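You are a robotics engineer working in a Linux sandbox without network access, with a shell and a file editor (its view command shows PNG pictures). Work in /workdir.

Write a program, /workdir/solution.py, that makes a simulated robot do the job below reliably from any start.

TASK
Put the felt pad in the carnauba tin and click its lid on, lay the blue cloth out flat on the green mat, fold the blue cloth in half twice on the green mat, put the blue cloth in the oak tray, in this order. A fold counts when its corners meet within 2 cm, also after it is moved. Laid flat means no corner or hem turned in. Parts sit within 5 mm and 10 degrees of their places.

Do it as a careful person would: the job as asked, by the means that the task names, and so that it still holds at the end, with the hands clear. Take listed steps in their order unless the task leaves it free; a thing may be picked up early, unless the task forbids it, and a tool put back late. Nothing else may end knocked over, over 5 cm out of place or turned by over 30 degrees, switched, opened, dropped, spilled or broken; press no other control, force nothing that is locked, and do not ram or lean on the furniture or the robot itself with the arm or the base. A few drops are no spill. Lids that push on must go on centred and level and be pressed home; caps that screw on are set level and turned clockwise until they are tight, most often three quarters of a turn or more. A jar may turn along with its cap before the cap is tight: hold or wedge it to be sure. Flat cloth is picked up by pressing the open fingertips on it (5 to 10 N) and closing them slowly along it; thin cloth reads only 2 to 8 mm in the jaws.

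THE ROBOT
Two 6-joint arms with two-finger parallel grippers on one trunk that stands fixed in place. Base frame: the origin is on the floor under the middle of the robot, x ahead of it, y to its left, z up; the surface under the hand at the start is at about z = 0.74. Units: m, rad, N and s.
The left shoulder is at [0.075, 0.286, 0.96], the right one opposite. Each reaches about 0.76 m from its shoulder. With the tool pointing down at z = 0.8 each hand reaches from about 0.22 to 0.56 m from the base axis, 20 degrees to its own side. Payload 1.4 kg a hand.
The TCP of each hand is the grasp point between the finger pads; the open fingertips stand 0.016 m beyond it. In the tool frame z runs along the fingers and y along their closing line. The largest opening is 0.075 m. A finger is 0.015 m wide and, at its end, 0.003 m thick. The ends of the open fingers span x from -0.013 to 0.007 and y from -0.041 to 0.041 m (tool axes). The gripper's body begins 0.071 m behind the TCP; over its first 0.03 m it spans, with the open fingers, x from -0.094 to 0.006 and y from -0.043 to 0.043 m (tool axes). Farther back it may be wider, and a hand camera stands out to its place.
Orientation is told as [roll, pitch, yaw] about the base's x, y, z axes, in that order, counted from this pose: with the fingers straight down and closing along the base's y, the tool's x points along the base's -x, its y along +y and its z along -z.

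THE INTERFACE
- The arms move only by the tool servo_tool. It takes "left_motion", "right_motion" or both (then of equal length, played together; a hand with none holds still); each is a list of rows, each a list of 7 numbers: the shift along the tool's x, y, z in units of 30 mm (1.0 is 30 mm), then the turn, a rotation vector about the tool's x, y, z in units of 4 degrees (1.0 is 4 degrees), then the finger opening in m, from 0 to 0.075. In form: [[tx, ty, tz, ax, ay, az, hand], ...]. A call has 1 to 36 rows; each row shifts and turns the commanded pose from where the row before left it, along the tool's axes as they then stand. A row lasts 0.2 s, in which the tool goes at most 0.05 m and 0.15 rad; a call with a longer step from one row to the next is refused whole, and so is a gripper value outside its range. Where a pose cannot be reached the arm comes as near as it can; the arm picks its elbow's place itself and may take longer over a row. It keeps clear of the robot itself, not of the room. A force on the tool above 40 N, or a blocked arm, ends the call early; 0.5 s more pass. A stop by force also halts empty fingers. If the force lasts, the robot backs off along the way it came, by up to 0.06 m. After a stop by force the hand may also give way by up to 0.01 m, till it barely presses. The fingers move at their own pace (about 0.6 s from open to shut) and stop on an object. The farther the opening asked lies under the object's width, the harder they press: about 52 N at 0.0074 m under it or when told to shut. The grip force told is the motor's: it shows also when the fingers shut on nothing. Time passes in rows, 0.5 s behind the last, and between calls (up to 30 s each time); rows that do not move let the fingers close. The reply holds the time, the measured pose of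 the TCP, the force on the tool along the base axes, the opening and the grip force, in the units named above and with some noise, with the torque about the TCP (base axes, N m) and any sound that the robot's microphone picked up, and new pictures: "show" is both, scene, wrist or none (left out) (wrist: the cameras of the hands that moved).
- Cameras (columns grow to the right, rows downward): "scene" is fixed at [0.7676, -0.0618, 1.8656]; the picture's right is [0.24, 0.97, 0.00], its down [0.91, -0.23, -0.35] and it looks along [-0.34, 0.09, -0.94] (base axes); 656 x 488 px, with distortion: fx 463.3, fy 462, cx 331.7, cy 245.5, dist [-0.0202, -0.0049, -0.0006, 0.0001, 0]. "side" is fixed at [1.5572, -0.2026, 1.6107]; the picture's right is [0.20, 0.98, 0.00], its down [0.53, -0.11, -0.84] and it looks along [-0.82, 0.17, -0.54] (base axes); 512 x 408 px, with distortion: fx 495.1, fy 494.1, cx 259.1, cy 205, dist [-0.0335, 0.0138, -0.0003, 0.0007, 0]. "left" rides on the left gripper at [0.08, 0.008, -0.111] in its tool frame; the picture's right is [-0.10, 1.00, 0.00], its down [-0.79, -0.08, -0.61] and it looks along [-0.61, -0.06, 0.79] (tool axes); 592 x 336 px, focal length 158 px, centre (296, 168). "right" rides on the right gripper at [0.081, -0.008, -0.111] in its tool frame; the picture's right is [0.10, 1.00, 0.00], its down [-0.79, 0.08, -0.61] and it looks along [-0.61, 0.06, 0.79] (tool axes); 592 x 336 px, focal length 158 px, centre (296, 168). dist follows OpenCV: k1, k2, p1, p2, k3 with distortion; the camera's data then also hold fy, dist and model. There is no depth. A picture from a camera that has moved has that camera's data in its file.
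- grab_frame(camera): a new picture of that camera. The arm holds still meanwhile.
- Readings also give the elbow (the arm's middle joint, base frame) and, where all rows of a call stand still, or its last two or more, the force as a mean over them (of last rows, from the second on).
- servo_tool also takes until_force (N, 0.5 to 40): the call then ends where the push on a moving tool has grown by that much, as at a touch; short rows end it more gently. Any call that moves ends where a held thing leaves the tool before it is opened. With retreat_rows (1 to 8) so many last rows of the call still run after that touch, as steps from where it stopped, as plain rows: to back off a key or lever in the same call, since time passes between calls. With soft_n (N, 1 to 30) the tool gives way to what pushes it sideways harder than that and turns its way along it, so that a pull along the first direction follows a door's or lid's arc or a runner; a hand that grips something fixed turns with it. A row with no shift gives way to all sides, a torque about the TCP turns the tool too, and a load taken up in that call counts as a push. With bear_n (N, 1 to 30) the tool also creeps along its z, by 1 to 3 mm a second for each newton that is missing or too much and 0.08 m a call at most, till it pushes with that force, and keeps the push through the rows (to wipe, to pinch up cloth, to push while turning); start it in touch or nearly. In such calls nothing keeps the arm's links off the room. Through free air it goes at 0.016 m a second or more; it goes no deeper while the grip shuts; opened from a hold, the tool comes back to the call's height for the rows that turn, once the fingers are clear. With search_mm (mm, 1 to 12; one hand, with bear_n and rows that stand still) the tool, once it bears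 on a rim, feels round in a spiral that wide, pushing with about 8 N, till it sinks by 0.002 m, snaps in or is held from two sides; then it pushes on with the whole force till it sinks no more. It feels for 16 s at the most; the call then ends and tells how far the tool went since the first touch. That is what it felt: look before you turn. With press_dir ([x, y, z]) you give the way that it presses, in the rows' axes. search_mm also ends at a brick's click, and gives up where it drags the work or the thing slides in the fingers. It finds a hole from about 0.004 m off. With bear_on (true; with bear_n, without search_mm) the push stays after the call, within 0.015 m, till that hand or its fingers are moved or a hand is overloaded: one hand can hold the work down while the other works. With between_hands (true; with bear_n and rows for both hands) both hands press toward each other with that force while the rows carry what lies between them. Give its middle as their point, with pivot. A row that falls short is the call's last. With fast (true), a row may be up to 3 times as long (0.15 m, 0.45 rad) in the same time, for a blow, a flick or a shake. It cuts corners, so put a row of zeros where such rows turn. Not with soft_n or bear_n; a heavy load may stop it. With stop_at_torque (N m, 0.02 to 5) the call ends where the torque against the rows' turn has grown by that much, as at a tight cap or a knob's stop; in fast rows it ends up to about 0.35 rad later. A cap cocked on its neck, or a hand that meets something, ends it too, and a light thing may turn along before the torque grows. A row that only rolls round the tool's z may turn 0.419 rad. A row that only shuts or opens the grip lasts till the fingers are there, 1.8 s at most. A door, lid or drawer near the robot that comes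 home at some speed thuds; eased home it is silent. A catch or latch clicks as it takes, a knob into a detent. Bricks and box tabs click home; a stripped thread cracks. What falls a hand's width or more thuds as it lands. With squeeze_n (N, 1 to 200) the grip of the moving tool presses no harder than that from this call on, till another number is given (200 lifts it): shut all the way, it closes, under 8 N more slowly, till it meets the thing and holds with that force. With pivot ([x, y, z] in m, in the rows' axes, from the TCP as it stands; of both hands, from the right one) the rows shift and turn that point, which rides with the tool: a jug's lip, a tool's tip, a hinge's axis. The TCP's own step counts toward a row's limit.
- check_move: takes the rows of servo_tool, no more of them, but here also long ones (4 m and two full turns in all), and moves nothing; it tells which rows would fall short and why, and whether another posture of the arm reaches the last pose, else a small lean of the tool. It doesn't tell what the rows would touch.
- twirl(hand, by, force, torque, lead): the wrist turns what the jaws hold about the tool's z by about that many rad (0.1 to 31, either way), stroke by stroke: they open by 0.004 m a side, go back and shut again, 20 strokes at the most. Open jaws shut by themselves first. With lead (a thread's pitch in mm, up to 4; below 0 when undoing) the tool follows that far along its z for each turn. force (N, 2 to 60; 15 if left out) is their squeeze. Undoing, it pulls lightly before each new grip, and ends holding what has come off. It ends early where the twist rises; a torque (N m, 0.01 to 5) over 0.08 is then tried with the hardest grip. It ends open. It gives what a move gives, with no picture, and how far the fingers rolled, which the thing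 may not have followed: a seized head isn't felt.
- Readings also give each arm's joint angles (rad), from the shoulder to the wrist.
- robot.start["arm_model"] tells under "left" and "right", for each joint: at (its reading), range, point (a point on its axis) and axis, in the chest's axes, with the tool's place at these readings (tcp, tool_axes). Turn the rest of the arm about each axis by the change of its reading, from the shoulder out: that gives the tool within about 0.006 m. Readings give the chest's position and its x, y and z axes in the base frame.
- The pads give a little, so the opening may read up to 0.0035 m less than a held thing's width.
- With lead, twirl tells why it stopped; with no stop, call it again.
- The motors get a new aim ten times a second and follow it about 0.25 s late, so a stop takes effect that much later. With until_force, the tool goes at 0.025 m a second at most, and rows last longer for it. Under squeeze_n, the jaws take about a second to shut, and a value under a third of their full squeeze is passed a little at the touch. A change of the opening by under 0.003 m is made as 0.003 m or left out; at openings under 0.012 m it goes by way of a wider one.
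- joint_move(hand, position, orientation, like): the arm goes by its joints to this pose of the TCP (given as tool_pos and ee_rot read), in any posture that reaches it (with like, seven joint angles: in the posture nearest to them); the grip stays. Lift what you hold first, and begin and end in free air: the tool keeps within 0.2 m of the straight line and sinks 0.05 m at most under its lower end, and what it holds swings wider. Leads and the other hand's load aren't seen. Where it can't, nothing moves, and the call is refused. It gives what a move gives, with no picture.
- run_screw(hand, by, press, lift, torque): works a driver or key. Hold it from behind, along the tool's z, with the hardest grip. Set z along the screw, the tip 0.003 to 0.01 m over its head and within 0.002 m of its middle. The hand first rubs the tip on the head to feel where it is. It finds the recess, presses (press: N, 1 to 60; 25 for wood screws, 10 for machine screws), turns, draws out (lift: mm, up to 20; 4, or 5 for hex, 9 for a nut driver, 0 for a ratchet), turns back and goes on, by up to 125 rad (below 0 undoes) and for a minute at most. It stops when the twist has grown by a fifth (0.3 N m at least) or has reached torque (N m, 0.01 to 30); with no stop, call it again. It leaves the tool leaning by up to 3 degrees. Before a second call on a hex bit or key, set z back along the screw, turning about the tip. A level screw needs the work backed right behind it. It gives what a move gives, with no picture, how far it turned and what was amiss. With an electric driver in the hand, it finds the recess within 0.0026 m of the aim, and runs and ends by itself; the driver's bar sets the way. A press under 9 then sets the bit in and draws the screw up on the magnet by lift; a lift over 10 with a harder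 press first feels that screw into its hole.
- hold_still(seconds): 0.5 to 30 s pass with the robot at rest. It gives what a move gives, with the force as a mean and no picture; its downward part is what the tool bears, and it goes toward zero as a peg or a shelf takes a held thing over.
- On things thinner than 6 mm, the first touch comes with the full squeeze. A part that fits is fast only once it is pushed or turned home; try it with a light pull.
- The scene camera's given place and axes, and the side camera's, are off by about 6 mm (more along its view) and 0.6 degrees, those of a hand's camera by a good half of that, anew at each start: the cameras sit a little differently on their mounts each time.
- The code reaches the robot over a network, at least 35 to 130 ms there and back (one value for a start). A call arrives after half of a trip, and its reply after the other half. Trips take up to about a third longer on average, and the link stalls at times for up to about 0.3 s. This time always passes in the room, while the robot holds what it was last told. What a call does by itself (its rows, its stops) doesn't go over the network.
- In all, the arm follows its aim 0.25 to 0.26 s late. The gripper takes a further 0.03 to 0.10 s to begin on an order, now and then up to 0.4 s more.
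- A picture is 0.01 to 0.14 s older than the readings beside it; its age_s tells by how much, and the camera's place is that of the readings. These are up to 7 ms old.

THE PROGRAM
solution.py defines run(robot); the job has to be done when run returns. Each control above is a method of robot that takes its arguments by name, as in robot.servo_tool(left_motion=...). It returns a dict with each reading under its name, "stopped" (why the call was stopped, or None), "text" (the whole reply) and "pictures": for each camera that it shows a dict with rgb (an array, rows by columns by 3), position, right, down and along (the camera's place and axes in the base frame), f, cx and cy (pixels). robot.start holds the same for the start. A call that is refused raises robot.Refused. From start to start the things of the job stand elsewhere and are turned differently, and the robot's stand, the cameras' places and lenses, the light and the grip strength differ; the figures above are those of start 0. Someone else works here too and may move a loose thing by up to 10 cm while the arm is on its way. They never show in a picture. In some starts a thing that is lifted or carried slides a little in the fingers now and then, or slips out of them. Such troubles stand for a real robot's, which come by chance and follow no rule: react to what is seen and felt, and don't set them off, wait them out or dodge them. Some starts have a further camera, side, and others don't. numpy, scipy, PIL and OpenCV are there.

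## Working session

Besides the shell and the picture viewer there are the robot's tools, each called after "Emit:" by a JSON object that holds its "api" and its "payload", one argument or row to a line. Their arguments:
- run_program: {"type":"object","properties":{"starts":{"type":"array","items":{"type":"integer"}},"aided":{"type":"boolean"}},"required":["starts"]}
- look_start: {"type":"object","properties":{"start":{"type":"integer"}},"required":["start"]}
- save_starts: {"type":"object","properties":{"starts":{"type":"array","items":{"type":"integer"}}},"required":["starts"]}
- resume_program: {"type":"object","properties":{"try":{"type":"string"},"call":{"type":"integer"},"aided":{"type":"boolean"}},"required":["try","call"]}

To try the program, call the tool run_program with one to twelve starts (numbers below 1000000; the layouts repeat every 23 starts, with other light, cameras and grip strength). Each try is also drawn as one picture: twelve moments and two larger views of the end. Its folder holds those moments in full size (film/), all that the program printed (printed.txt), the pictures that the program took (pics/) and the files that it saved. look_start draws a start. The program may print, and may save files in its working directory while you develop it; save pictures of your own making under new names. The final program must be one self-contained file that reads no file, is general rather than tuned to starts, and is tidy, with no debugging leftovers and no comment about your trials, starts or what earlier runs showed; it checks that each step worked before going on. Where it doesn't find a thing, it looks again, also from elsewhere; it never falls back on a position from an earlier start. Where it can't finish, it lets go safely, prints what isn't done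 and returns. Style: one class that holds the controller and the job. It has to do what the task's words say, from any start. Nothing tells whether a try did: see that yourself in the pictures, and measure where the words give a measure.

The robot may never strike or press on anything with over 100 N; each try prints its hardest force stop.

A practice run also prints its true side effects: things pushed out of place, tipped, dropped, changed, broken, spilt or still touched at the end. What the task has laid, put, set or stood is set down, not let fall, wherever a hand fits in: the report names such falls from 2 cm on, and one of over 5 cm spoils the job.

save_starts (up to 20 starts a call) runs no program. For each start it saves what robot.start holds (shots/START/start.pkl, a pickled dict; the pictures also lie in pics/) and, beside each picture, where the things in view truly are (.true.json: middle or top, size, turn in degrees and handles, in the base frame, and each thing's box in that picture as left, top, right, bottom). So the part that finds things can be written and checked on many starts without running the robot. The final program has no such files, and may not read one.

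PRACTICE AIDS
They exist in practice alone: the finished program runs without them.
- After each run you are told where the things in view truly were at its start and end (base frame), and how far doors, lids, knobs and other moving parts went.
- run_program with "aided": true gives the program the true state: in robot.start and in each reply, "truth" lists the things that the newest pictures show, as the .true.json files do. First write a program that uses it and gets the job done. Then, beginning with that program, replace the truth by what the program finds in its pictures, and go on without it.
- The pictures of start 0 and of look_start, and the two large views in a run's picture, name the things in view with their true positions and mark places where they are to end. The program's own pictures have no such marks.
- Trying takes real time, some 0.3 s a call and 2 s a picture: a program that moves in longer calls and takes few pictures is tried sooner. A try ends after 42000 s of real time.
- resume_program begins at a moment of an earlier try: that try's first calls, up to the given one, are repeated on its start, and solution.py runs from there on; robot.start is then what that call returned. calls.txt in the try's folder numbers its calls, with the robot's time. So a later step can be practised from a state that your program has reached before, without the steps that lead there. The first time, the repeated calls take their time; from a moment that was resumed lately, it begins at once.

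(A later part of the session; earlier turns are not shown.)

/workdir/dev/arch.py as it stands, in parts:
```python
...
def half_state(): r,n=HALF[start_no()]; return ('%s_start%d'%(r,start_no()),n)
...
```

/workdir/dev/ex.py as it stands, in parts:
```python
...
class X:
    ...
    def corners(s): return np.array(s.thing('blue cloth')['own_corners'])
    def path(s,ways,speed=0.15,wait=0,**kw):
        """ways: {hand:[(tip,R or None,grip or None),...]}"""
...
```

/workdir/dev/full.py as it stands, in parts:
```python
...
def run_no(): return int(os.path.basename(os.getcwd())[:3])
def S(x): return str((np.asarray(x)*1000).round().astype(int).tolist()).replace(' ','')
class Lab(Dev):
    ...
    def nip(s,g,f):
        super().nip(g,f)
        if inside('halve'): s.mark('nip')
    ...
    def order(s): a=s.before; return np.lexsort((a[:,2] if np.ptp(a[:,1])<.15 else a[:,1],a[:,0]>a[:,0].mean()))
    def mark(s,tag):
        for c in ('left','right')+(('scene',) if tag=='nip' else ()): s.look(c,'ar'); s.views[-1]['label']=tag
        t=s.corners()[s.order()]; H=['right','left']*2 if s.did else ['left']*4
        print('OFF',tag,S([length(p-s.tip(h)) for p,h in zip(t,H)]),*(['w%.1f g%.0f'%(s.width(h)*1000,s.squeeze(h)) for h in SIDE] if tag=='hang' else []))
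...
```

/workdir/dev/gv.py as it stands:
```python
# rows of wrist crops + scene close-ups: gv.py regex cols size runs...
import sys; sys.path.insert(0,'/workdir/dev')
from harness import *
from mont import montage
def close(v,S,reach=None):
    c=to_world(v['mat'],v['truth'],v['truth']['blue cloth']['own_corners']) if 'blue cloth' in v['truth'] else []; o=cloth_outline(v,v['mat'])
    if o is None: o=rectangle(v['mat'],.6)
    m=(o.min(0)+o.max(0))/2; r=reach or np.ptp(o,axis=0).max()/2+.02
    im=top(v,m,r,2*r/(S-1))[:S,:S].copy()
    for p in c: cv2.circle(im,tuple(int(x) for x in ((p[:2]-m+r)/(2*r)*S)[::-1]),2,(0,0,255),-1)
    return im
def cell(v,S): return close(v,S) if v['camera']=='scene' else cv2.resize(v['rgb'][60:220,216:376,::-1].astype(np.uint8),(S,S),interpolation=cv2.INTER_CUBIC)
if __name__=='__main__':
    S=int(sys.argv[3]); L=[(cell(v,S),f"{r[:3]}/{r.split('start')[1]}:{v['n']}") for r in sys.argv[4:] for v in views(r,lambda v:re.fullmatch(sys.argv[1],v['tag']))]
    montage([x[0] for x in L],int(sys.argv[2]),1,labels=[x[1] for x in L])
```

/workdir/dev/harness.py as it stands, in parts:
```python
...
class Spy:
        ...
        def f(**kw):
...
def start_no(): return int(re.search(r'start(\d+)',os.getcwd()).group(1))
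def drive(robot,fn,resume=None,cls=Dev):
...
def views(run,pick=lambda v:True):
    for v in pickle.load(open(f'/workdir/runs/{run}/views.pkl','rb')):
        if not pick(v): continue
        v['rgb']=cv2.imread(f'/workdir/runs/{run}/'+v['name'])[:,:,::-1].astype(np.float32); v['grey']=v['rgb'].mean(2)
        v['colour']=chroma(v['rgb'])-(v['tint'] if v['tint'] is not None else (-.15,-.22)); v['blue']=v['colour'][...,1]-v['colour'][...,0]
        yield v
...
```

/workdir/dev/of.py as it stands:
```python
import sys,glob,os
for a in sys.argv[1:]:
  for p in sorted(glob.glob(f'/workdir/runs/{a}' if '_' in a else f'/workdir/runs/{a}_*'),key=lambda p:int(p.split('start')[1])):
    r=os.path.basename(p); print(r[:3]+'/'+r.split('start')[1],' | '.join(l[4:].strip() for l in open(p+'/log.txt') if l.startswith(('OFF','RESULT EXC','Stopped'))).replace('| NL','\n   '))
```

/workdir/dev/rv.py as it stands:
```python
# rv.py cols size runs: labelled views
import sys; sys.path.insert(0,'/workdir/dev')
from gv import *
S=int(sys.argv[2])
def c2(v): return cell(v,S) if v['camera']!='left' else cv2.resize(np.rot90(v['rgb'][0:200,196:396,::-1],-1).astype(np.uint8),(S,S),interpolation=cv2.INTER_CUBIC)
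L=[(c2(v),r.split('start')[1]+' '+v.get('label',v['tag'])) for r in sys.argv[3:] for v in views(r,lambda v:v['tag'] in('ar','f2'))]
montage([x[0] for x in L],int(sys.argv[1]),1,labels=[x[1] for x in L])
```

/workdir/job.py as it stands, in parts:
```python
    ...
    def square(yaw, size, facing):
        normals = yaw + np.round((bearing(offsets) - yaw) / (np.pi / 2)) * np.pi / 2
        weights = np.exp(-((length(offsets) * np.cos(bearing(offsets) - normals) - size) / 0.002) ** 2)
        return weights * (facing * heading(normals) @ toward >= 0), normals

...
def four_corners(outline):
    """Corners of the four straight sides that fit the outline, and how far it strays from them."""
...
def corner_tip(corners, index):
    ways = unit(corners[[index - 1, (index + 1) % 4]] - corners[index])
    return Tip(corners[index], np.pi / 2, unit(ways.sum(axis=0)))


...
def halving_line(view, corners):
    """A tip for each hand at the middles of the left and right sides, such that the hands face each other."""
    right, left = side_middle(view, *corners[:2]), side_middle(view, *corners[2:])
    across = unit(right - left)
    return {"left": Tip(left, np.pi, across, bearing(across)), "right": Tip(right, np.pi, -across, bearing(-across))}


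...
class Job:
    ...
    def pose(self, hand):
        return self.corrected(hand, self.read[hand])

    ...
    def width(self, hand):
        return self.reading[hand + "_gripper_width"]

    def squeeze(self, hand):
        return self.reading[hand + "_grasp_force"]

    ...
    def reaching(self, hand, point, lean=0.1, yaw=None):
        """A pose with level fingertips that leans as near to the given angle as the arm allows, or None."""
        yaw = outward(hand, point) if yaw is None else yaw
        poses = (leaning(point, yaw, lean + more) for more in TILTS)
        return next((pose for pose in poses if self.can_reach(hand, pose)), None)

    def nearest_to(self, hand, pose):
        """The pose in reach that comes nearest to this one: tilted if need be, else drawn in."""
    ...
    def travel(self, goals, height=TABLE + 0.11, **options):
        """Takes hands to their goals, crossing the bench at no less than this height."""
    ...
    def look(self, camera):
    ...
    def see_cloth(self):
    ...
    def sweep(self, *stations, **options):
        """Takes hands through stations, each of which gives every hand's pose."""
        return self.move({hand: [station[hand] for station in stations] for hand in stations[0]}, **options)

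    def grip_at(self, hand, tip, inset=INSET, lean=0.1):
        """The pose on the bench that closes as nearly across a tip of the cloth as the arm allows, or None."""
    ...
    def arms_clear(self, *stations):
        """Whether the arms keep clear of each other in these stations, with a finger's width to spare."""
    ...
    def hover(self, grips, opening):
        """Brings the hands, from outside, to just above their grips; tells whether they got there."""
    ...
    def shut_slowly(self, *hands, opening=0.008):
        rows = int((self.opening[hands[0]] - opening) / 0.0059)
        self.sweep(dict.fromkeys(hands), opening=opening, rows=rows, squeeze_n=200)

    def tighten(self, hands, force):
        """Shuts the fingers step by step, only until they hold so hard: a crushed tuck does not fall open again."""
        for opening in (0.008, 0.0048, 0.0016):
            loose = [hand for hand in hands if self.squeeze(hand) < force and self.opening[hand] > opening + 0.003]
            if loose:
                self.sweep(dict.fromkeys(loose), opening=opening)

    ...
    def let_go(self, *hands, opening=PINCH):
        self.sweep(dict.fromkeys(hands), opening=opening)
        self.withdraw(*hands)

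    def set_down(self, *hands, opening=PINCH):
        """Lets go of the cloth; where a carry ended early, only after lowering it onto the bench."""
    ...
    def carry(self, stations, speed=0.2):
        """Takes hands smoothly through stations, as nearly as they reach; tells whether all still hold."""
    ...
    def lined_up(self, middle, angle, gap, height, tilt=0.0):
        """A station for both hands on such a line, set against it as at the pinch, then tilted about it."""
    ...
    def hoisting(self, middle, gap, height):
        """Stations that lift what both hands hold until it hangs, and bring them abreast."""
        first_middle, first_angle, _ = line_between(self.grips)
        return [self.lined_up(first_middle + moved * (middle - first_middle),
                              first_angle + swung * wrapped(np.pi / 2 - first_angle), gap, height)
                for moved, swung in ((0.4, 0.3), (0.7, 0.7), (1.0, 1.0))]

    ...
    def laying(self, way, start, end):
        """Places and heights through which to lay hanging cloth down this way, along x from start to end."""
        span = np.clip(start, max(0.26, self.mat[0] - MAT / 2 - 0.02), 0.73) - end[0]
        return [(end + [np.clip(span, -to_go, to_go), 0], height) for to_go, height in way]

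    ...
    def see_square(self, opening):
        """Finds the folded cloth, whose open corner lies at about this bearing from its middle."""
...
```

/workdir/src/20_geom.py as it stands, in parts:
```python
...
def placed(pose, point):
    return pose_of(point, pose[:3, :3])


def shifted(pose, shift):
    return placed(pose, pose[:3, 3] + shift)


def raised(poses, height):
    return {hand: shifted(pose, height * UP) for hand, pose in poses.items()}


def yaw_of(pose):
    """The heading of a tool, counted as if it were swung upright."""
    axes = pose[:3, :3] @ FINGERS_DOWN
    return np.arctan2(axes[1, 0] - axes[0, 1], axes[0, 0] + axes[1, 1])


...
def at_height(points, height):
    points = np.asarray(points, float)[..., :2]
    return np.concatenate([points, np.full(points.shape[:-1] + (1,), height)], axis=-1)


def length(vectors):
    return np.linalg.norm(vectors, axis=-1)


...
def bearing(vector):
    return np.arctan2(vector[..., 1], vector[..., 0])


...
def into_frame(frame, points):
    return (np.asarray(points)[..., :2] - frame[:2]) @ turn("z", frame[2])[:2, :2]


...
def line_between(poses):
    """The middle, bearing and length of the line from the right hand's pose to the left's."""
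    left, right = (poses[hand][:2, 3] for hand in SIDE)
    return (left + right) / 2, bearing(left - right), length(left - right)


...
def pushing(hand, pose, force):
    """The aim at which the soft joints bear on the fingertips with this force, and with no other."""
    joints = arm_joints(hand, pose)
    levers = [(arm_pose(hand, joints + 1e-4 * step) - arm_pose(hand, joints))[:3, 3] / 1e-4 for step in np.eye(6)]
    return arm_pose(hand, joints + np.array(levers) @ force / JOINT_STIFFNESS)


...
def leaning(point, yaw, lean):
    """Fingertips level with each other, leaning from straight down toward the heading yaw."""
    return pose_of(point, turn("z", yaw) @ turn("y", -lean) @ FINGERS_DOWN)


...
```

View /workdir/view/m.png

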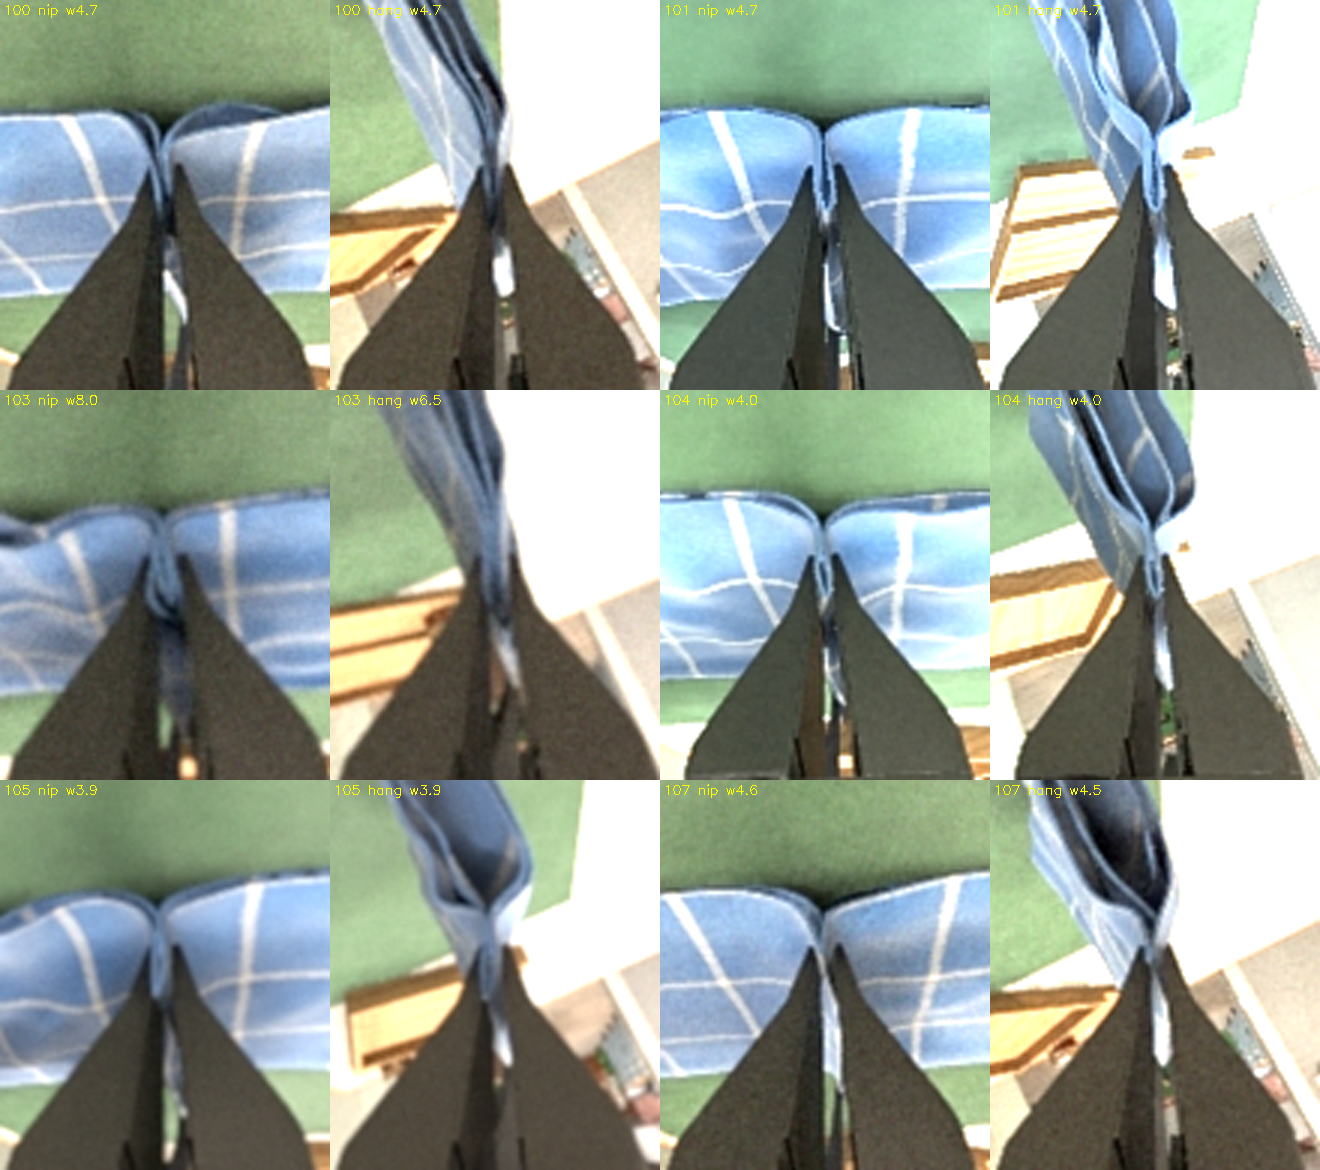

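```bash
cd /workdir; cat >> dev/arch.py <<'EOF'
def st(j,tag,*cams):
    for c in cams: j.look(c,'ar'); j.views[-1]['label']=tag
    t=j.corners()[j.order()]; print('OFF',tag,S(t-j.tip('left')),*['w%.1f g%.0f'%(j.width(h)*1000,j.squeeze(h)) for h in SIDE])
def classic(j,inset=.02,op=.06,lean=.45,apex=.115,over=0.,zend=.02,force=4):
    c=four_corners(j.see_cloth())[0]; j.did=None
    tips={'left':corner_tip(c,3),'right':corner_tip(c,0)}; ends={'left':corner_tip(c,2),'right':corner_tip(c,1)}
    g={h:j.grip_at(h,t,inset,lean) for h,t in tips.items()}; print('OFF yaw',[round(yaw_of(p),2) for p in g.values()],j.arms_clear(raised(g,.08),g)); j.hover(g,op)
    j.nip(g,force); st(j,'nip','left','right')
    e={h:t.place+inset*t.inward+[over,0] for h,t in ends.items()}
    def at(p,z): return {h:placed(g[h],at_height(g[h][:2,3]*(1-p)+e[h]*p,TABLE+z)) for h in SIDE}
    j.carry([at(.1,.055),at(.35,apex),at(.6,apex),at(.9,.05),at(1,zend)],.1); st(j,'laid','left','right')
    j.let_go(*SIDE,opening=.04); st(j,'off','left'); j.see_square(np.pi/4)
EOF
cat > solution.py <<'EOF'
import sys; sys.path.insert(0,'/workdir/dev')
from arch import *
def run(robot): drive(robot,lambda j:classic(j),resume=half_state(),cls=Lab)
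EOF
```

```text
(no output)
```

Emit:
{"api": "resume_program", "payload": {
  "try": "098_start102",
  "call": 236,
  "aided": true
}}

```text
start 102: the program ran to its end; ended at 433 s after 22 calls; force stops 0; side effects: none; picture: runs/119_start102/film.png
truly, at the start (base frame, m): felt pad middle [0.414, -0.396, 0.757], turned 37.0 degrees; carnauba tin lid middle [0.546, -0.465, 0.765], turned -53.0 degrees; blue cloth middle [0.516, 0.183, 0.759], its own corners [[0.48, 0.238, 0.741], [0.416, 0.174, 0.743], [0.593, 0.181, 0.741], [0.618, 0.275, 0.741]], 23% lying open; green mat top [0.47, -0.13, 0.74], turned -90.0 degrees; oak tray top [0.417, -0.366, 0.748], turned 37.0 degrees; carnauba wax tin middle [0.47, -0.522, 0.769], turned 37.0 degrees; oak tray middle [0.442, -0.4, 0.756], turned 37.0 degrees
truly, at the end (base frame, m): carnauba tin lid middle [0.473, -0.614, 0.787], turned -63.0 degrees; blue cloth middle [0.532, -0.045, 0.748], its own corners [[0.607, 0.033, 0.749], [0.609, 0.031, 0.748], [0.455, -0.078, 0.759], [0.487, -0.083, 0.754]], 23% lying open; green mat top [0.47, -0.13, 0.74], turned -90.0 degrees; oak tray top [0.418, -0.459, 0.748], turned 37.0 degrees; oak tray middle [0.444, -0.492, 0.756], turned 37.0 degrees; carnauba wax tin middle [0.473, -0.614, 0.769], turned 44.0 degrees
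 real 75 cpu 1
```

Emit:
{"api": "resume_program", "payload": {
  "try": "098_start107",
  "call": 344,
  "aided": true
}}

```text
start 107: the program ran to its end; ended at 656 s after 27 calls; force stops 0; side effects: none; picture: runs/120_start107/film.png
truly, at the start (base frame, m): felt pad middle [0.542, -0.405, 0.757], turned 150.0 degrees; carnauba tin lid middle [0.552, -0.257, 0.765], turned 60.0 degrees; blue cloth middle [0.541, 0.337, 0.76], its own corners [[0.52, 0.39, 0.741], [0.455, 0.349, 0.757], [0.607, 0.346, 0.743], [0.605, 0.453, 0.741]], 22% lying open; green mat top [0.52, -0.03, 0.74], turned -90.0 degrees; oak tray top [0.514, -0.415, 0.748], turned 150.0 degrees; oak tray middle [0.535, -0.378, 0.756], turned 150.0 degrees
truly, at the end (base frame, m): carnauba tin lid middle [0.634, -0.309, 0.787], turned 41.0 degrees; blue cloth middle [0.557, -0.018, 0.745], its own corners [[0.632, 0.053, 0.744], [0.489, -0.054, 0.764], [0.66, 0.052, 0.753], [0.633, 0.056, 0.745]], 26% lying open; green mat top [0.52, -0.03, 0.74], turned -90.0 degrees; oak tray top [0.514, -0.421, 0.748], turned 151.0 degrees
 real 78 cpu 1
```

```bash
cd /workdir; python dev/of.py 119 120; python dev/rv.py 6 280 119_start102 120_start107
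```

```text
119/102 yaw [np.float64(-0.84), np.float64(0.73)] True | nip [[-10,4,-13],[-14,-8,-6],[313,-15,-6],[311,-13,-5]] w2.2 g0 w2.8 g8 | laid [[-142,-101,-3],[-110,-106,-9],[12,8,-14],[10,10,-13]] w2.2 g0 w2.8 g7 | off [[-130,-112,-42],[-98,-118,-47],[24,-4,-53],[22,-2,-52]] w40.2 g0 w39.8 g0 | #258 cl saw 13 =189 [184,41,11]
120/107 yaw [np.float64(-0.85), np.float64(0.72)] True | nip [[-2,2,-4],[-2,1,9],[302,-29,-11],[301,-27,-5]] w2.1 g6 w1.8 g47 | laid [[-134,-101,5],[-4,0,10],[10,6,-14],[10,9,-11]] w2.1 g5 w1.8 g46 | off [[-127,-111,-37],[44,-5,-48],[16,-4,-57],[17,-1,-56]] w40.0 g0 w39.8 g0 | #368 cl saw 4 =201 [200,21,20]
```

View /workdir/view/m.png

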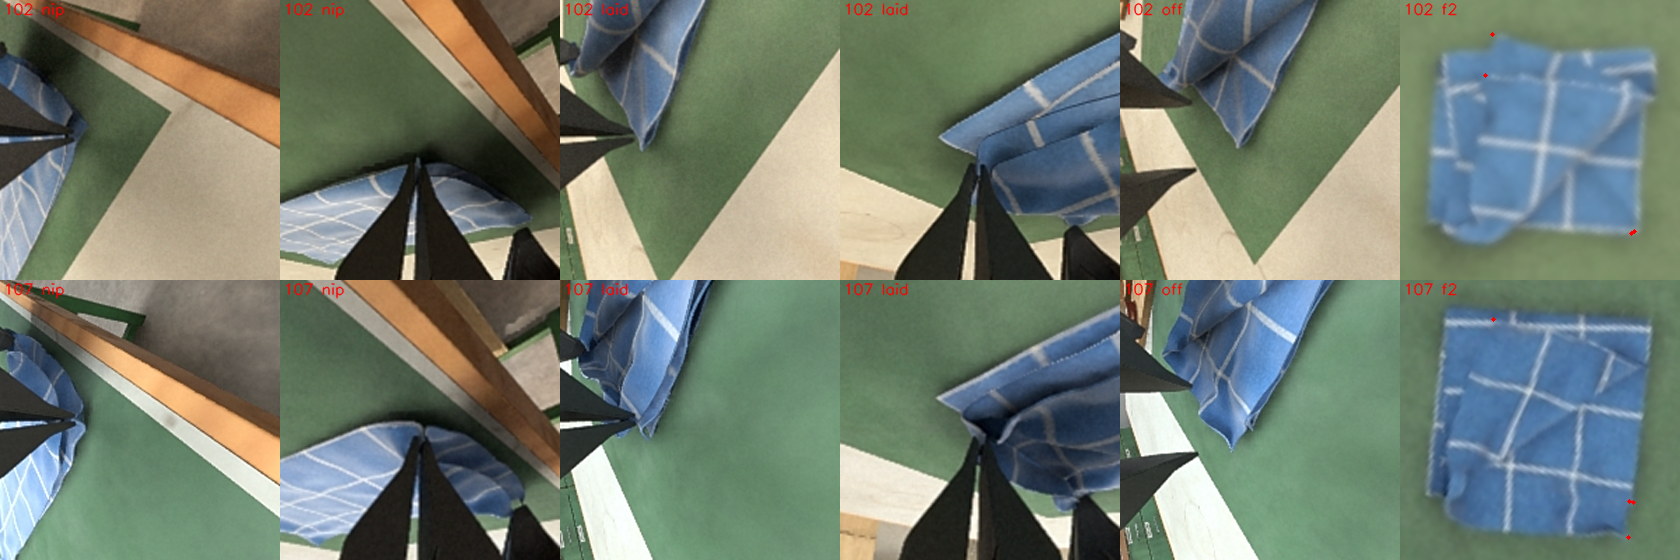

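```bash
cd /workdir; cat > solution.py <<'EOF'
import sys; sys.path.insert(0,'/workdir/dev')
from arch import *
def run(robot): drive(robot,lambda j:classic(j,inset=.035,op=.074,force=6.5,over=-.005),resume=half_state(),cls=Lab)
EOF
sed -i "s/print('OFF yaw',\[round(yaw_of(p),2) for p in g.values()\],j.arms_clear(raised(g,.08),g))/print('OFF clear',j.arms_clear(raised(g,.08),g))/" dev/arch.py
```

```text
(no output)
```

Emit:
{"api": "resume_program", "payload": {
  "try": "098_start102",
  "call": 236,
  "aided": true
}}

```text
start 102: the program ran to its end; ended at 434 s after 22 calls; force stops 1, the hardest at 49 N; side effects: none; picture: runs/121_start102/film.png
truly, at the start (base frame, m): felt pad middle [0.414, -0.396, 0.757], turned 37.0 degrees; carnauba tin lid middle [0.546, -0.465, 0.765], turned -53.0 degrees; blue cloth middle [0.516, 0.183, 0.759], its own corners [[0.48, 0.238, 0.741], [0.416, 0.174, 0.743], [0.593, 0.181, 0.741], [0.618, 0.275, 0.741]], 23% lying open; green mat top [0.47, -0.13, 0.74], turned -90.0 degrees; oak tray top [0.417, -0.366, 0.748], turned 37.0 degrees; carnauba wax tin middle [0.47, -0.522, 0.769], turned 37.0 degrees; oak tray middle [0.442, -0.4, 0.756], turned 37.0 degrees
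truly, at the end (base frame, m): carnauba tin lid middle [0.473, -0.614, 0.787], turned -63.0 degrees; blue cloth middle [0.525, -0.041, 0.747], its own corners [[0.609, 0.038, 0.749], [0.611, 0.035, 0.748], [0.435, -0.06, 0.749], [0.475, -0.062, 0.755]], 25% lying open; green mat top [0.47, -0.13, 0.74], turned -90.0 degrees; oak tray top [0.418, -0.459, 0.748], turned 37.0 degrees; oak tray middle [0.444, -0.492, 0.756], turned 37.0 degrees; carnauba wax tin middle [0.473, -0.614, 0.769], turned 44.0 degrees
 real 75 cpu 1
```

Emit:
{"api": "resume_program", "payload": {
  "try": "098_start107",
  "call": 344,
  "aided": true
}}

```text
start 107: the program ran to its end; ended at 652 s after 22 calls; force stops 1, the hardest at 40 N; side effects: none; picture: runs/122_start107/film.png
truly, at the start (base frame, m): felt pad middle [0.542, -0.405, 0.757], turned 150.0 degrees; carnauba tin lid middle [0.552, -0.257, 0.765], turned 60.0 degrees; blue cloth middle [0.541, 0.337, 0.76], its own corners [[0.52, 0.39, 0.741], [0.455, 0.349, 0.757], [0.607, 0.346, 0.743], [0.605, 0.453, 0.741]], 22% lying open; green mat top [0.52, -0.03, 0.74], turned -90.0 degrees; oak tray top [0.514, -0.415, 0.748], turned 150.0 degrees; oak tray middle [0.535, -0.378, 0.756], turned 150.0 degrees
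truly, at the end (base frame, m): carnauba tin lid middle [0.634, -0.309, 0.787], turned 41.0 degrees; blue cloth middle [0.481, 0.0, 0.743], its own corners [[0.641, 0.06, 0.746], [0.327, 0.086, 0.745], [0.329, 0.089, 0.747], [0.64, 0.063, 0.753]], 49% lying open; green mat top [0.52, -0.03, 0.74], turned -90.0 degrees; oak tray top [0.514, -0.421, 0.748], turned 151.0 degrees
EXC RuntimeError('the cloth is not folded square') real 52 cpu 1
```

```bash
cd /workdir; python dev/of.py 121 122; python dev/rv.py 6 280 121_start102 122_start107
```

```text
121/102 clear False | nip [[-20,14,-14],[-22,-11,4],[301,1,-8],[299,4,-7]] w1.0 g0 w2.9 g8 | laid [[-146,-71,-19],[-106,-73,-9],[30,23,-17],[28,26,-16]] w1.0 g0 w2.9 g8 | off [[-136,-86,-56],[-96,-88,-50],[41,8,-57],[39,11,-56]] w40.0 g0 w39.9 g0 | #258 cl saw 13 =200 [192,59,7]
122/107 clear False | nip [[-10,9,-7],[-8,12,-7],[304,-14,-6],[303,-11,0]] w2.1 g0 w0.8 g0 | laid [[-278,49,-11],[-276,52,-9],[36,23,-10],[35,26,-4]] w2.1 g0 w0.8 g0 | off [[-273,40,-57],[-271,43,-55],[42,15,-56],[41,18,-49]] w40.0 g0 w39.8 g0 | LT EXC RuntimeError('the cloth is not folded square')
```

View /workdir/view/m.png

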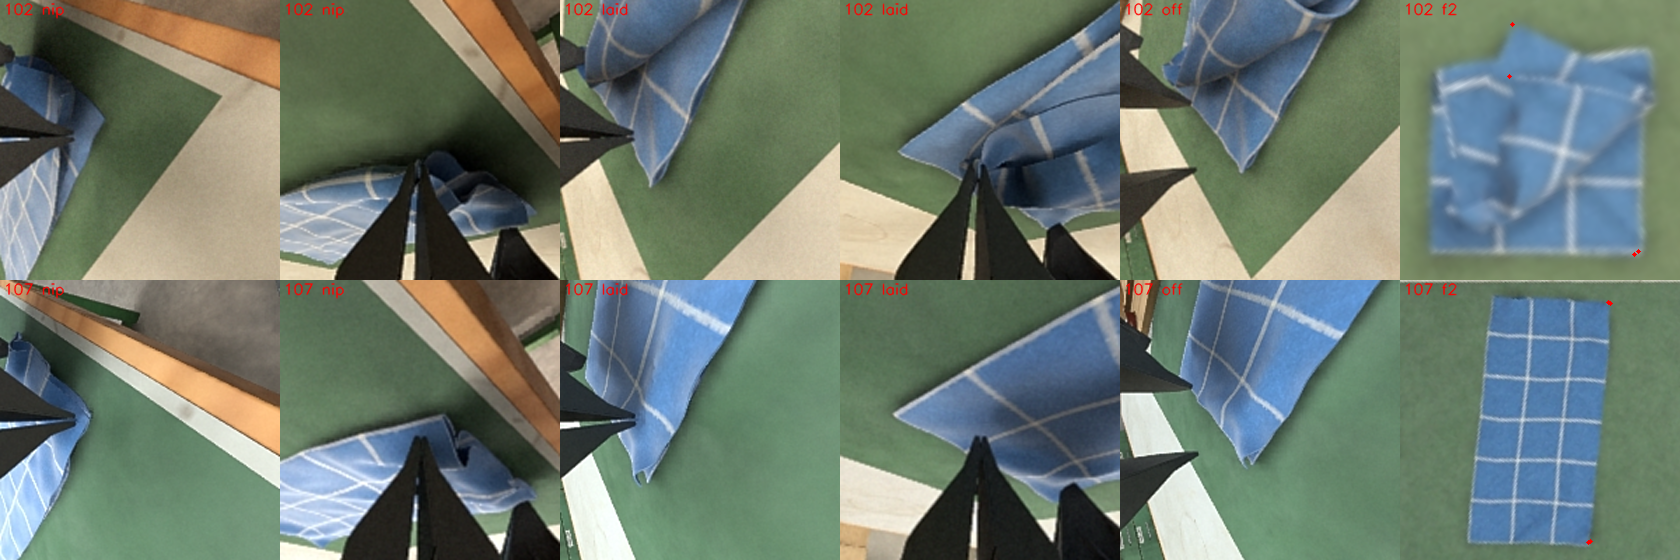

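```bash
cd /workdir; python dev/of.py 100 101 102 103 104 105 106 107 108 109 110 111 112 113 114 115 | cut -c1-250; python dev/of.py 098_start102 098_start104 098_start107 | grep -v '^098' | cut -c1-520; grep -h "tighten\|shut_slowly\| var " runs/104_start11/log.txt | cut -c1-150 | head -12
```

```text
100/102 nip [32,29,-27,-29] | nip [129,131,141,137] w4.7 g4 | hang [143,143,155,142] w4.7 g5 | laid [136,136,146,141] w4.8 g5 | #261 tw saw 29 =27 [6,24,12]
101/107 nip [26,27,-28,-28] | nip [135,135,133,131] w4.7 g33 | hang [139,141,138,130] w4.7 g33 | laid [139,134,139,135] w4.7 g32 | #366 tw saw 18 =17 [4,13,15]
102/102 ctr [-2,1] | nip [126,129,141,136] | hang [141,142,157,143] w4.2 g20 w3.7 g14 | laid [135,136,149,139] | #267 ex saw 34 =32 [5,30,12]
103/104 ctr [-3,1] | nip [136,131,127,127] | hang [157,145,132,124] w6.5 g1 w4.2 g25 | laid [158,141,133,126] | #410 ex saw 47 =45 [5,43,12]
104/11 ctr [-1,-2] | nip [132,132,147,137] | hang [142,141,151,127] w4.0 g24 w4.0 g22 | laid [138,135,152,138] | #224 ex saw 34 =28 [6,28,13]
105/5 ctr [-3,2] | nip [139,130,139,138] | hang [157,140,139,136] w3.9 g22 w4.2 g26 | laid [154,138,143,142] | #250 ex saw 25 =21 [5,20,11]
106/102 press [1,0] drift [0,2] | nip [126,129,144,138] | hang [141,141,154,141] w4.1 g20 w5.2 g3 | laid [137,134,149,141] | #262 va saw 28 =24 [13,21,11]
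107/102 press [1,1] drift [1,1] | nip [147,146,152,149] | hang [160,154,155,155] w4.5 g23 w3.9 g17 | laid [154,147,153,153] | #265 va saw 12 =16 [4,8,14]
108/102 press [0,0] drift [-1,1] | nip [132,131,139,135] | hang [137,138,152,138] w3.8 g20 w4.1 g17 | laid [136,132,149,139] | #262 va saw 33 =30 [5,28,13]
109/102 press [1,1] drift [-1,1] | nip [134,133,143,138] | hang [142,139,157,141] w4.0 g20 w4.0 g20 | laid [138,121,152,140] | #262 va saw 36 =37 [21,31,13]
110/11 press [1,0] drift [1,2] | nip [144,144,151,135] | hang [155,152,156,133] w4.2 g24 w3.0 g14 | laid [152,147,156,138] | #219 va saw 32 =23 [5,22,6]
111/11 press [1,0] drift [1,1] | nip [151,146,164,149] | hang [215,154,179,146] w2.7 g8 w3.4 g20 | laid [155,154,194,154] | #217 va saw 62 =131 [111,78,1]
112/5 press [0,2] drift [1,1] | nip [160,143,164,153] | hang [228,155,182,152] w2.0 g48 w2.2 g5 | laid [177,155,244,153] | LT EXC RuntimeError('the cloth is not folded square')
113/5 press [1,1] drift [0,0] | nip [158,145,162,152] | hang [221,156,191,155] w2.5 g6 w1.7 g51 | laid [146,128,241,155] | LT EXC RuntimeError('the cloth is not folded square')
114/104 press [1,0] drift [2,-1] | nip [150,148,142,141] | hang [188,153,189,138] w10.3 g21 w1.9 g54 | laid [165,151,241,149] | LT EXC RuntimeError('the cloth is not folded square')
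115/104 press [1,-1] drift [2,0] | nip [153,137,154,138] | hang [213,150,185,142] w1.9 g54 w1.9 g53 | laid [148,152,235,143] | LT EXC RuntimeError('the cloth is not folded square')
    #198 | f1 #229 [[-6,2,12],[0,1,2]] m3 | sw #236  m3 | w38.5 g0 | the cloth is not folded square | ped: the cloth is not folded square. Not done: cloth laid flat and folded twice; cloth into the tray.
    #347 | f1 #374 [[-1,0,1],[-6,-4,3]] m7 | sw #381  m7 | w2.7 g3 | the cloth is not folded square | ped: the cloth is not folded square. Not done: cloth laid flat and folded twice; cloth into the tray.
    #310 | f1 #337 [[2,0,3],[2,1,7]] m3 | sw #344  m4 | w2.3 g50 | #387 fo saw 42 =37 [7,36,16] | STOW #387 | #393 li saw 46 =36 [6,36,17] | #399 li saw 28 =36 [7,35,16] | #418 st saw 39 =32 [5,27,18] | #424 li saw 43 =32 [4,28,16] | ped: the cloth is not folded square. Not done: cloth into the tray.
```

```bash
cd /workdir; cat >> dev/arch.py <<'EOF'
def seq(j,inset=.018,op=WIDE_PINCH,lean=.45,more=.004,tilt=.7,force=6.5,pre=0,first=False,op0=OPEN,shut0=.02):
    c=four_corners(j.see_cloth())[0]; tips=halving_line(j.scene,c); j.did=None; o=j.order()
    def X(tag): j.look('scene','ar'); j.views[-1]['label']=tag; print('OFF',tag,S((j.corners()-j.before)[o][:,0]*[1,1,-1,-1]))
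    g={h:j.grip_at(h,t,inset,lean) for h,t in tips.items()}; j.hover(g,op0 if pre else op)
    for _ in range(pre):
        j.sweep(g,{h:pushing(h,q,-force*UP) for h,q in g.items()},rows=2); j.shut_slowly(*SIDE,opening=shut0); X('in')
        j.sweep({h:pushing(h,q,-3*UP) for h,q in g.items()}); j.sweep(dict.fromkeys(SIDE),opening=op0,rows=8); X('out')
        j.sweep(raised(g,.012)); j.sweep(raised(g,.012),opening=op)
    if first:
        j.nip({'right':g['right']},force); X('r'); j.look('left','ar'); j.views[-1]['label']='r'; j.nip({'left':g['left']},force)
    else: j.nip(g,force)
    X('mv'); j.mark('nip')
    end=max(.37,j.mat[0]-.17); way=j.laying(HALVING,end+.23,np.array([end,c[:,1].mean()])); gap=line_between(j.grips)[2]+more
    j.carry(j.hoisting(way[0][0],gap,way[0][1]+.025)); j.mark('hang')
    j.carry([j.lined_up(p,np.pi/2,gap,h,tilt) for p,h in way],.12)
    j.set_down(*SIDE,opening=.024); j.see_square(np.pi/4)
EOF
cat > solution.py <<'EOF'
import sys; sys.path.insert(0,'/workdir/dev')
from arch import *
V=[dict(first=True),dict(pre=1)]
def run(robot): drive(robot,lambda j:seq(j,**V[(run_no()-123)%2]),resume=half_state(),cls=Lab)
EOF
```

```text
(no output)
```

Emit:
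{"api": "resume_program", "payload": {
  "try": "069_start5",
  "call": 219,
  "aided": true
}}

```text
start 5: the program ran to its end; ended at 482 s after 28 calls; force stops 0; side effects: none; picture: runs/123_start5/film.png
truly, at the start (base frame, m): felt pad middle [0.456, -0.479, 0.757], turned -21.0 degrees; carnauba tin lid middle [0.469, -0.628, 0.765], turned -111.0 degrees; blue cloth middle [0.556, 0.204, 0.76], its own corners [[0.527, 0.264, 0.741], [0.475, 0.183, 0.753], [0.625, 0.195, 0.741], [0.6, 0.32, 0.741]], 22% lying open; green mat top [0.52, -0.13, 0.74], turned -90.0 degrees; oak tray top [0.483, -0.466, 0.748], turned -21.0 degrees; carnauba wax tin middle [0.38, -0.594, 0.769], turned -21.0 degrees; oak tray middle [0.468, -0.505, 0.756], turned -21.0 degrees
truly, at the end (base frame, m): carnauba tin lid middle [0.422, -0.594, 0.787], turned -72.0 degrees; blue cloth middle [0.445, -0.051, 0.747], its own corners [[0.507, 0.049, 0.745], [0.548, -0.033, 0.751], [0.519, -0.032, 0.741], [0.516, 0.036, 0.741]], 31% lying open; green mat top [0.52, -0.13, 0.74], turned -90.0 degrees; oak tray top [0.523, -0.465, 0.748], turned -21.0 degrees; carnauba wax tin middle [0.422, -0.594, 0.769], turned -12.0 degrees; oak tray middle [0.508, -0.505, 0.756], turned -21.0 degrees
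EXC RuntimeError('the cloth is not folded square') real 149 cpu 1
```

Emit:
{"api": "resume_program", "payload": {
  "try": "069_start5",
  "call": 219,
  "aided": true
}}

```text
start 5: the program ran to its end; ended at 523 s after 35 calls; force stops 0; side effects: none; picture: runs/124_start5/film.png
truly, at the start (base frame, m): felt pad middle [0.456, -0.479, 0.757], turned -21.0 degrees; carnauba tin lid middle [0.469, -0.628, 0.765], turned -111.0 degrees; blue cloth middle [0.556, 0.204, 0.76], its own corners [[0.527, 0.264, 0.741], [0.475, 0.183, 0.753], [0.625, 0.195, 0.741], [0.6, 0.32, 0.741]], 22% lying open; green mat top [0.52, -0.13, 0.74], turned -90.0 degrees; oak tray top [0.483, -0.466, 0.748], turned -21.0 degrees; carnauba wax tin middle [0.38, -0.594, 0.769], turned -21.0 degrees; oak tray middle [0.468, -0.505, 0.756], turned -21.0 degrees
truly, at the end (base frame, m): carnauba tin lid middle [0.422, -0.594, 0.787], turned -72.0 degrees; blue cloth middle [0.45, -0.04, 0.749], its own corners [[0.52, 0.039, 0.754], [0.517, 0.043, 0.748], [0.532, 0.028, 0.746], [0.51, 0.042, 0.741]], 20% lying open; green mat top [0.52, -0.13, 0.74], turned -90.0 degrees; oak tray top [0.523, -0.465, 0.748], turned -21.0 degrees; carnauba wax tin middle [0.422, -0.594, 0.769], turned -12.0 degrees; oak tray middle [0.508, -0.505, 0.756], turned -21.0 degrees
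EXC RuntimeError('the cloth is not folded square') real 344 cpu 1
```

Emit:
{"api": "resume_program", "payload": {
  "try": "069_start11",
  "call": 194,
  "aided": true
}}

```text
start 11: the program ran to its end; ended at 425 s after 28 calls; force stops 0; side effects: none; picture: runs/125_start11/film.png
truly, at the start (base frame, m): felt pad middle [0.442, -0.253, 0.757], turned 67.0 degrees; carnauba tin lid middle [0.59, -0.246, 0.765], turned -23.0 degrees; blue cloth middle [0.518, 0.39, 0.757], its own corners [[0.458, 0.41, 0.741], [0.441, 0.318, 0.75], [0.608, 0.396, 0.741], [0.552, 0.52, 0.745]], 24% lying open; green mat top [0.47, 0.02, 0.74], turned -90.0 degrees; oak tray top [0.429, -0.226, 0.748], turned 67.0 degrees; oak tray middle [0.468, -0.242, 0.756], turned 67.0 degrees; carnauba wax tin middle [0.553, -0.333, 0.769], turned 67.0 degrees
truly, at the end (base frame, m): carnauba tin lid middle [0.59, -0.457, 0.787], turned -32.0 degrees; blue cloth middle [0.437, -0.009, 0.748], its own corners [[0.529, 0.023, 0.741], [0.49, 0.07, 0.743], [0.509, 0.081, 0.741], [0.508, 0.018, 0.742]], 28% lying open; green mat top [0.47, 0.02, 0.74], turned -90.0 degrees; oak tray top [0.463, -0.351, 0.748], turned 68.0 degrees
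 real 132 cpu 1
```

Emit:
{"api": "resume_program", "payload": {
  "try": "069_start11",
  "call": 194,
  "aided": true
}}

```text
start 11: the program ran to its end; ended at 429 s after 30 calls; force stops 0; side effects: none; picture: runs/126_start11/film.png
truly, at the start (base frame, m): felt pad middle [0.442, -0.253, 0.757], turned 67.0 degrees; carnauba tin lid middle [0.59, -0.246, 0.765], turned -23.0 degrees; blue cloth middle [0.518, 0.39, 0.757], its own corners [[0.458, 0.41, 0.741], [0.441, 0.318, 0.75], [0.608, 0.396, 0.741], [0.552, 0.52, 0.745]], 24% lying open; green mat top [0.47, 0.02, 0.74], turned -90.0 degrees; oak tray top [0.429, -0.226, 0.748], turned 67.0 degrees; oak tray middle [0.468, -0.242, 0.756], turned 67.0 degrees; carnauba wax tin middle [0.553, -0.333, 0.769], turned 67.0 degrees
truly, at the end (base frame, m): carnauba tin lid middle [0.59, -0.457, 0.787], turned -32.0 degrees; blue cloth middle [0.428, -0.001, 0.745], its own corners [[0.523, 0.065, 0.745], [0.506, 0.073, 0.749], [0.498, 0.076, 0.741], [0.51, 0.07, 0.749]], 26% lying open; green mat top [0.47, 0.02, 0.74], turned -90.0 degrees; oak tray top [0.463, -0.351, 0.748], turned 68.0 degrees
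 real 153 cpu 1
```

```bash
cd /workdir; python dev/of.py 123 124 125 126
```

```text
123/5 r [3,3,11,13] | mv [28,34,39,42] | nip [134,125,128,128] | hang [187,142,183,127] w9.5 g21 w4.2 g22 | LT EXC RuntimeError('the cloth is not folded square')
124/5 in [25,27,26,27] | out [1,4,2,2] | mv [44,56,21,21] | nip [145,132,136,138] | hang [152,132,141,136] w10.6 g29 w3.9 g20 | LT EXC RuntimeError('the cloth is not folded square')
125/11 r [3,3,9,8] | mv [29,35,32,39] | nip [131,125,138,127] | hang [179,143,181,120] w9.7 g24 w4.0 g21 | #222 se saw 65 =63 [38,61,2]
126/11 in [28,29,25,27] | out [6,6,-1,1] | mv [27,30,23,27] | nip [133,130,145,136] | hang [142,140,149,126] w4.2 g24 w4.0 g26 | #224 se saw 27 =28 [12,25,8]
```

```bash
cd /workdir; cat dev/al.py | head -60; cat > dev/ten.py <<'EOF'
from full import *
SQ={'a':('126_start11',224),'b':('096_start5',247),'c':('102_start102',267),'d':('103_start104',410),'e':('105_start5',250)}
def rep(j,tag,*cams):
    for c in cams: j.look(c,'ar'); j.views[-1]['label']=tag
    tip=j.square.tip; t=j.corners(); q=into_frame(np.r_[tip.place,bearing(-tip.inward)],t)
    print('OFF',tag,'=%.0f'%(length(t[:,None]-t).max()*1000),S([np.ptp(q[:,0]),np.ptp(q[:,1]),np.ptp(t[:,2])]),'w%.1f g%.0f'%(j.width('left')*1000,j.squeeze('left')))
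def tension(j,inset=.02,pull=2.5,up=.02):
    c,tip,_=j.square; out=at_height(-tip.inward,0); side=np.cross(UP,out)
    L=j.nearest_to('left',leaning(at_height(tip.place+inset*tip.inward,TABLE),bearing(out),0.))
    R=j.reaching('right',at_height(c[2]-.035*tip.inward,TABLE+.004),.6,bearing(out))
    g={'left':L,'right':R}; assert j.arms_clear(raised(g,.06),g)
    j.hover({'left':L},OPEN); j.travel({'right':shifted(R,.03*UP)},opening=0.,height=TABLE+.06)
    j.go('right',R,pushing('right',R,-6*UP),rows=2)
    j.go('left',L,pushing('left',L,-3*UP),rows=2); j.shut_slowly('left',opening=.014); j.go('left',shifted(L,.001*UP)); j.tighten(['left'],6); rep(j,'gath','left')
    P=lambda s,u: pushing('left',shifted(L,s*side+u*UP+.004*out),pull*out)
    j.go('left',P(0,.005),rows=3); rep(j,'pull','left','scene')
    j.go('left',P(0,up),P(.02,up),P(-.02,up),P(0,up),P(0,.004),speed=.06); rep(j,'wig','left')
    j.go('left',j.pose('left')); j.go('left',None,opening=.05,rows=3); rep(j,'open','left')
    j.sweep(raised({h:j.pose(h) for h in SIDE},.04)); j.see_square(bearing(out))
def twice(j,f,**k):
    j.did=None; j.see_square(np.pi/4)
    for _ in range(2): print('OFF NL'); f(j,**k)
EOF
cat > solution.py <<'EOF'
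import sys; sys.path.insert(0,'/workdir/dev')
from ten import *
def run(robot): drive(robot,lambda j:twice(j,tension),resume=SQ[{11:'a',5:'b',102:'c',104:'d'}[start_no()]],cls=Lab)
EOF
```

```text
from full import *
def rep(j,tag,cam='right'):
    j.look(cam,'al'); j.views[-1]['label']=tag; t=j.corners()[j.ids]; q=into_frame(j.F,t); h=into_frame(j.F,j.tip('right'))
    print('OFF\n'[:3],tag.ljust(6),S(np.c_[q,t[:,2]-TABLE]),'=%.0f'%(length(t[:,None]-t).max()*1000),'h',S(np.r_[h,j.tip('right')[2]-TABLE]),'w%.1f g%.0f'%(j.width('right')*1000,j.reading['right_grasp_force']))
def begin(j,a=np.pi/4):
    Job.see_square(j,a); tip=j.square.tip; j.F=np.r_[tip.place,bearing(-tip.inward)]
    if not hasattr(j,'ids'): j.ids=np.argsort(j.corners()[:,2])
    rep(j,'saw%.0f'%(1000*j.square.apart),'scene'); return tip
def study(j,depth=.015,h=.07,inn=.035,wig=.025,end=(.008,.006),lean=0.,force=3):
    tip=j.square.tip; place=tip.place+depth*tip.inward; facing=outward('right',place); level=level_at(j.tray,place)
    grip=j.nearest_to('right',leaning(at_height(place,level),facing+wrapped(bearing(tip.inward)-facing,np.pi),lean)); print('OFF lean %.2f'%np.arccos(-grip[2,2]))
    j.hover({'right':grip},OPEN); j.go('right',grip,pushing('right',grip,-force*UP),rows=2); rep(j,'press')
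    j.shut_slowly('right',opening=.014); rep(j,'14')
    j.go('right',shifted(grip,.002*UP))
    for o in (0.009, 0.007, 0.0055, 0.0045, 0.0035):
        if j.reading['right_grasp_force']<1.5: j.go('right',None,opening=o)
    rep(j,'shut'); f=np.r_[tip.place,bearing(tip.inward)]
    def to(*st): j.carry([{'right':placed(grip,at_height(from_frame(f,s[:2]),level+s[2]))} for s in st],.08)
    to((inn,0,h)); rep(j,'up')
    if wig: to((inn,wig,h),(inn,-wig,h),(inn,0,h)); rep(j,'wig')
    to((end[0],0,end[1])); rep(j,'down'); j.go('right',None,opening=.04); rep(j,'open')
    place=j.tip('right')[:2]-.007*tip.inward
    pat=j.nearest_to('right',placed(grip,at_height(place,level+.008))); inside=shifted(pat,at_height(.04*tip.inward,.004))
    j.go('right',shifted(pat,.035*UP)); rep(j,'off'); j.go('right',shifted(inside,.03*UP),opening=.008,rows=3)
    j.go('right',inside,pat,pushing('right',pat,-3*UP),speed=.06,rows=2); rep(j,'pat'); j.go('right',shifted(pat,.04*UP)); rep(j,'end')
    begin(j,j.F[2])
```

Emit:
{"api": "resume_program", "payload": {
  "try": "126_start11",
  "call": 224,
  "aided": true
}}

```text
start 11: the program ran to its end; ended at 503 s after 49 calls; force stops 0; side effects: none; picture: runs/127_start11/film.png
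truly, at the start (base frame, m): felt pad middle [0.442, -0.253, 0.757], turned 67.0 degrees; carnauba tin lid middle [0.59, -0.246, 0.765], turned -23.0 degrees; blue cloth middle [0.518, 0.39, 0.757], its own corners [[0.458, 0.41, 0.741], [0.441, 0.318, 0.75], [0.608, 0.396, 0.741], [0.552, 0.52, 0.745]], 24% lying open; green mat top [0.47, 0.02, 0.74], turned -90.0 degrees; oak tray top [0.429, -0.226, 0.748], turned 67.0 degrees; oak tray middle [0.468, -0.242, 0.756], turned 67.0 degrees; carnauba wax tin middle [0.553, -0.333, 0.769], turned 67.0 degrees
truly, at the end (base frame, m): carnauba tin lid middle [0.59, -0.457, 0.787], turned -32.0 degrees; blue cloth middle [0.424, 0.002, 0.746], its own corners [[0.507, 0.08, 0.761], [0.499, 0.077, 0.764], [0.495, 0.08, 0.743], [0.5, 0.078, 0.751]], 23% lying open; green mat top [0.47, 0.02, 0.74], turned -90.0 degrees; oak tray top [0.463, -0.351, 0.748], turned 68.0 degrees
 real 179 cpu 1
```

Emit:
{"api": "resume_program", "payload": {
  "try": "102_start102",
  "call": 267,
  "aided": true
}}

```text
start 102: the program ran to its end; ended at 524 s after 52 calls; force stops 0; side effects: none; picture: runs/128_start102/film.png
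truly, at the start (base frame, m): felt pad middle [0.414, -0.396, 0.757], turned 37.0 degrees; carnauba tin lid middle [0.546, -0.465, 0.765], turned -53.0 degrees; blue cloth middle [0.516, 0.183, 0.759], its own corners [[0.48, 0.238, 0.741], [0.416, 0.174, 0.743], [0.593, 0.181, 0.741], [0.618, 0.275, 0.741]], 23% lying open; green mat top [0.47, -0.13, 0.74], turned -90.0 degrees; oak tray top [0.417, -0.366, 0.748], turned 37.0 degrees; carnauba wax tin middle [0.47, -0.522, 0.769], turned 37.0 degrees; oak tray middle [0.442, -0.4, 0.756], turned 37.0 degrees
truly, at the end (base frame, m): carnauba tin lid middle [0.473, -0.614, 0.787], turned -63.0 degrees; blue cloth middle [0.465, -0.031, 0.746], its own corners [[0.549, 0.036, 0.764], [0.562, 0.013, 0.755], [0.556, 0.029, 0.742], [0.553, 0.026, 0.741]], 24% lying open; green mat top [0.47, -0.13, 0.74], turned -90.0 degrees; oak tray top [0.418, -0.459, 0.748], turned 37.0 degrees; oak tray middle [0.444, -0.492, 0.756], turned 37.0 degrees; carnauba wax tin middle [0.473, -0.614, 0.769], turned 44.0 degrees
 real 279 cpu 1
```

```bash
cd /workdir; python dev/of.py 127 128; python dev/rv.py 7 240 127_start11 128_start102
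```

```text
127/11 #225 tw saw 28 =28 [12,25,8] 
    | gath =33 [18,3,29] w4.0 g21 | pull =34 [18,4,30] w4.0 g22 | wig =34 [18,3,29] w4.0 g22 | open =30 [11,13,25] w50.0 g0 | #249 te saw 11 =24 [10,13,20] 
    | gath =29 [13,3,28] w4.9 g28 | pull =29 [13,2,29] w4.9 g28 | wig =29 [12,2,29] w4.9 g27 | open =28 [11,3,28] w49.8 g0 | #273 te saw 11 =22 [9,8,21]
128/102 #268 tw saw 35 =32 [5,30,12] 
    | gath =26 [10,24,15] w3.3 g11 | pull =26 [11,24,15] w3.3 g11 | wig =29 [10,28,15] w3.3 g11 | open =36 [6,34,17] w50.2 g0 | #293 te saw 37 =35 [5,34,17] 
    | gath =23 [4,17,22] w4.0 g22 | pull =25 [4,17,25] w4.0 g21 | wig =28 [5,17,27] w4.0 g21 | open =28 [5,26,23] w50.0 g0 | #319 te saw 34 =28 [4,26,23]
```

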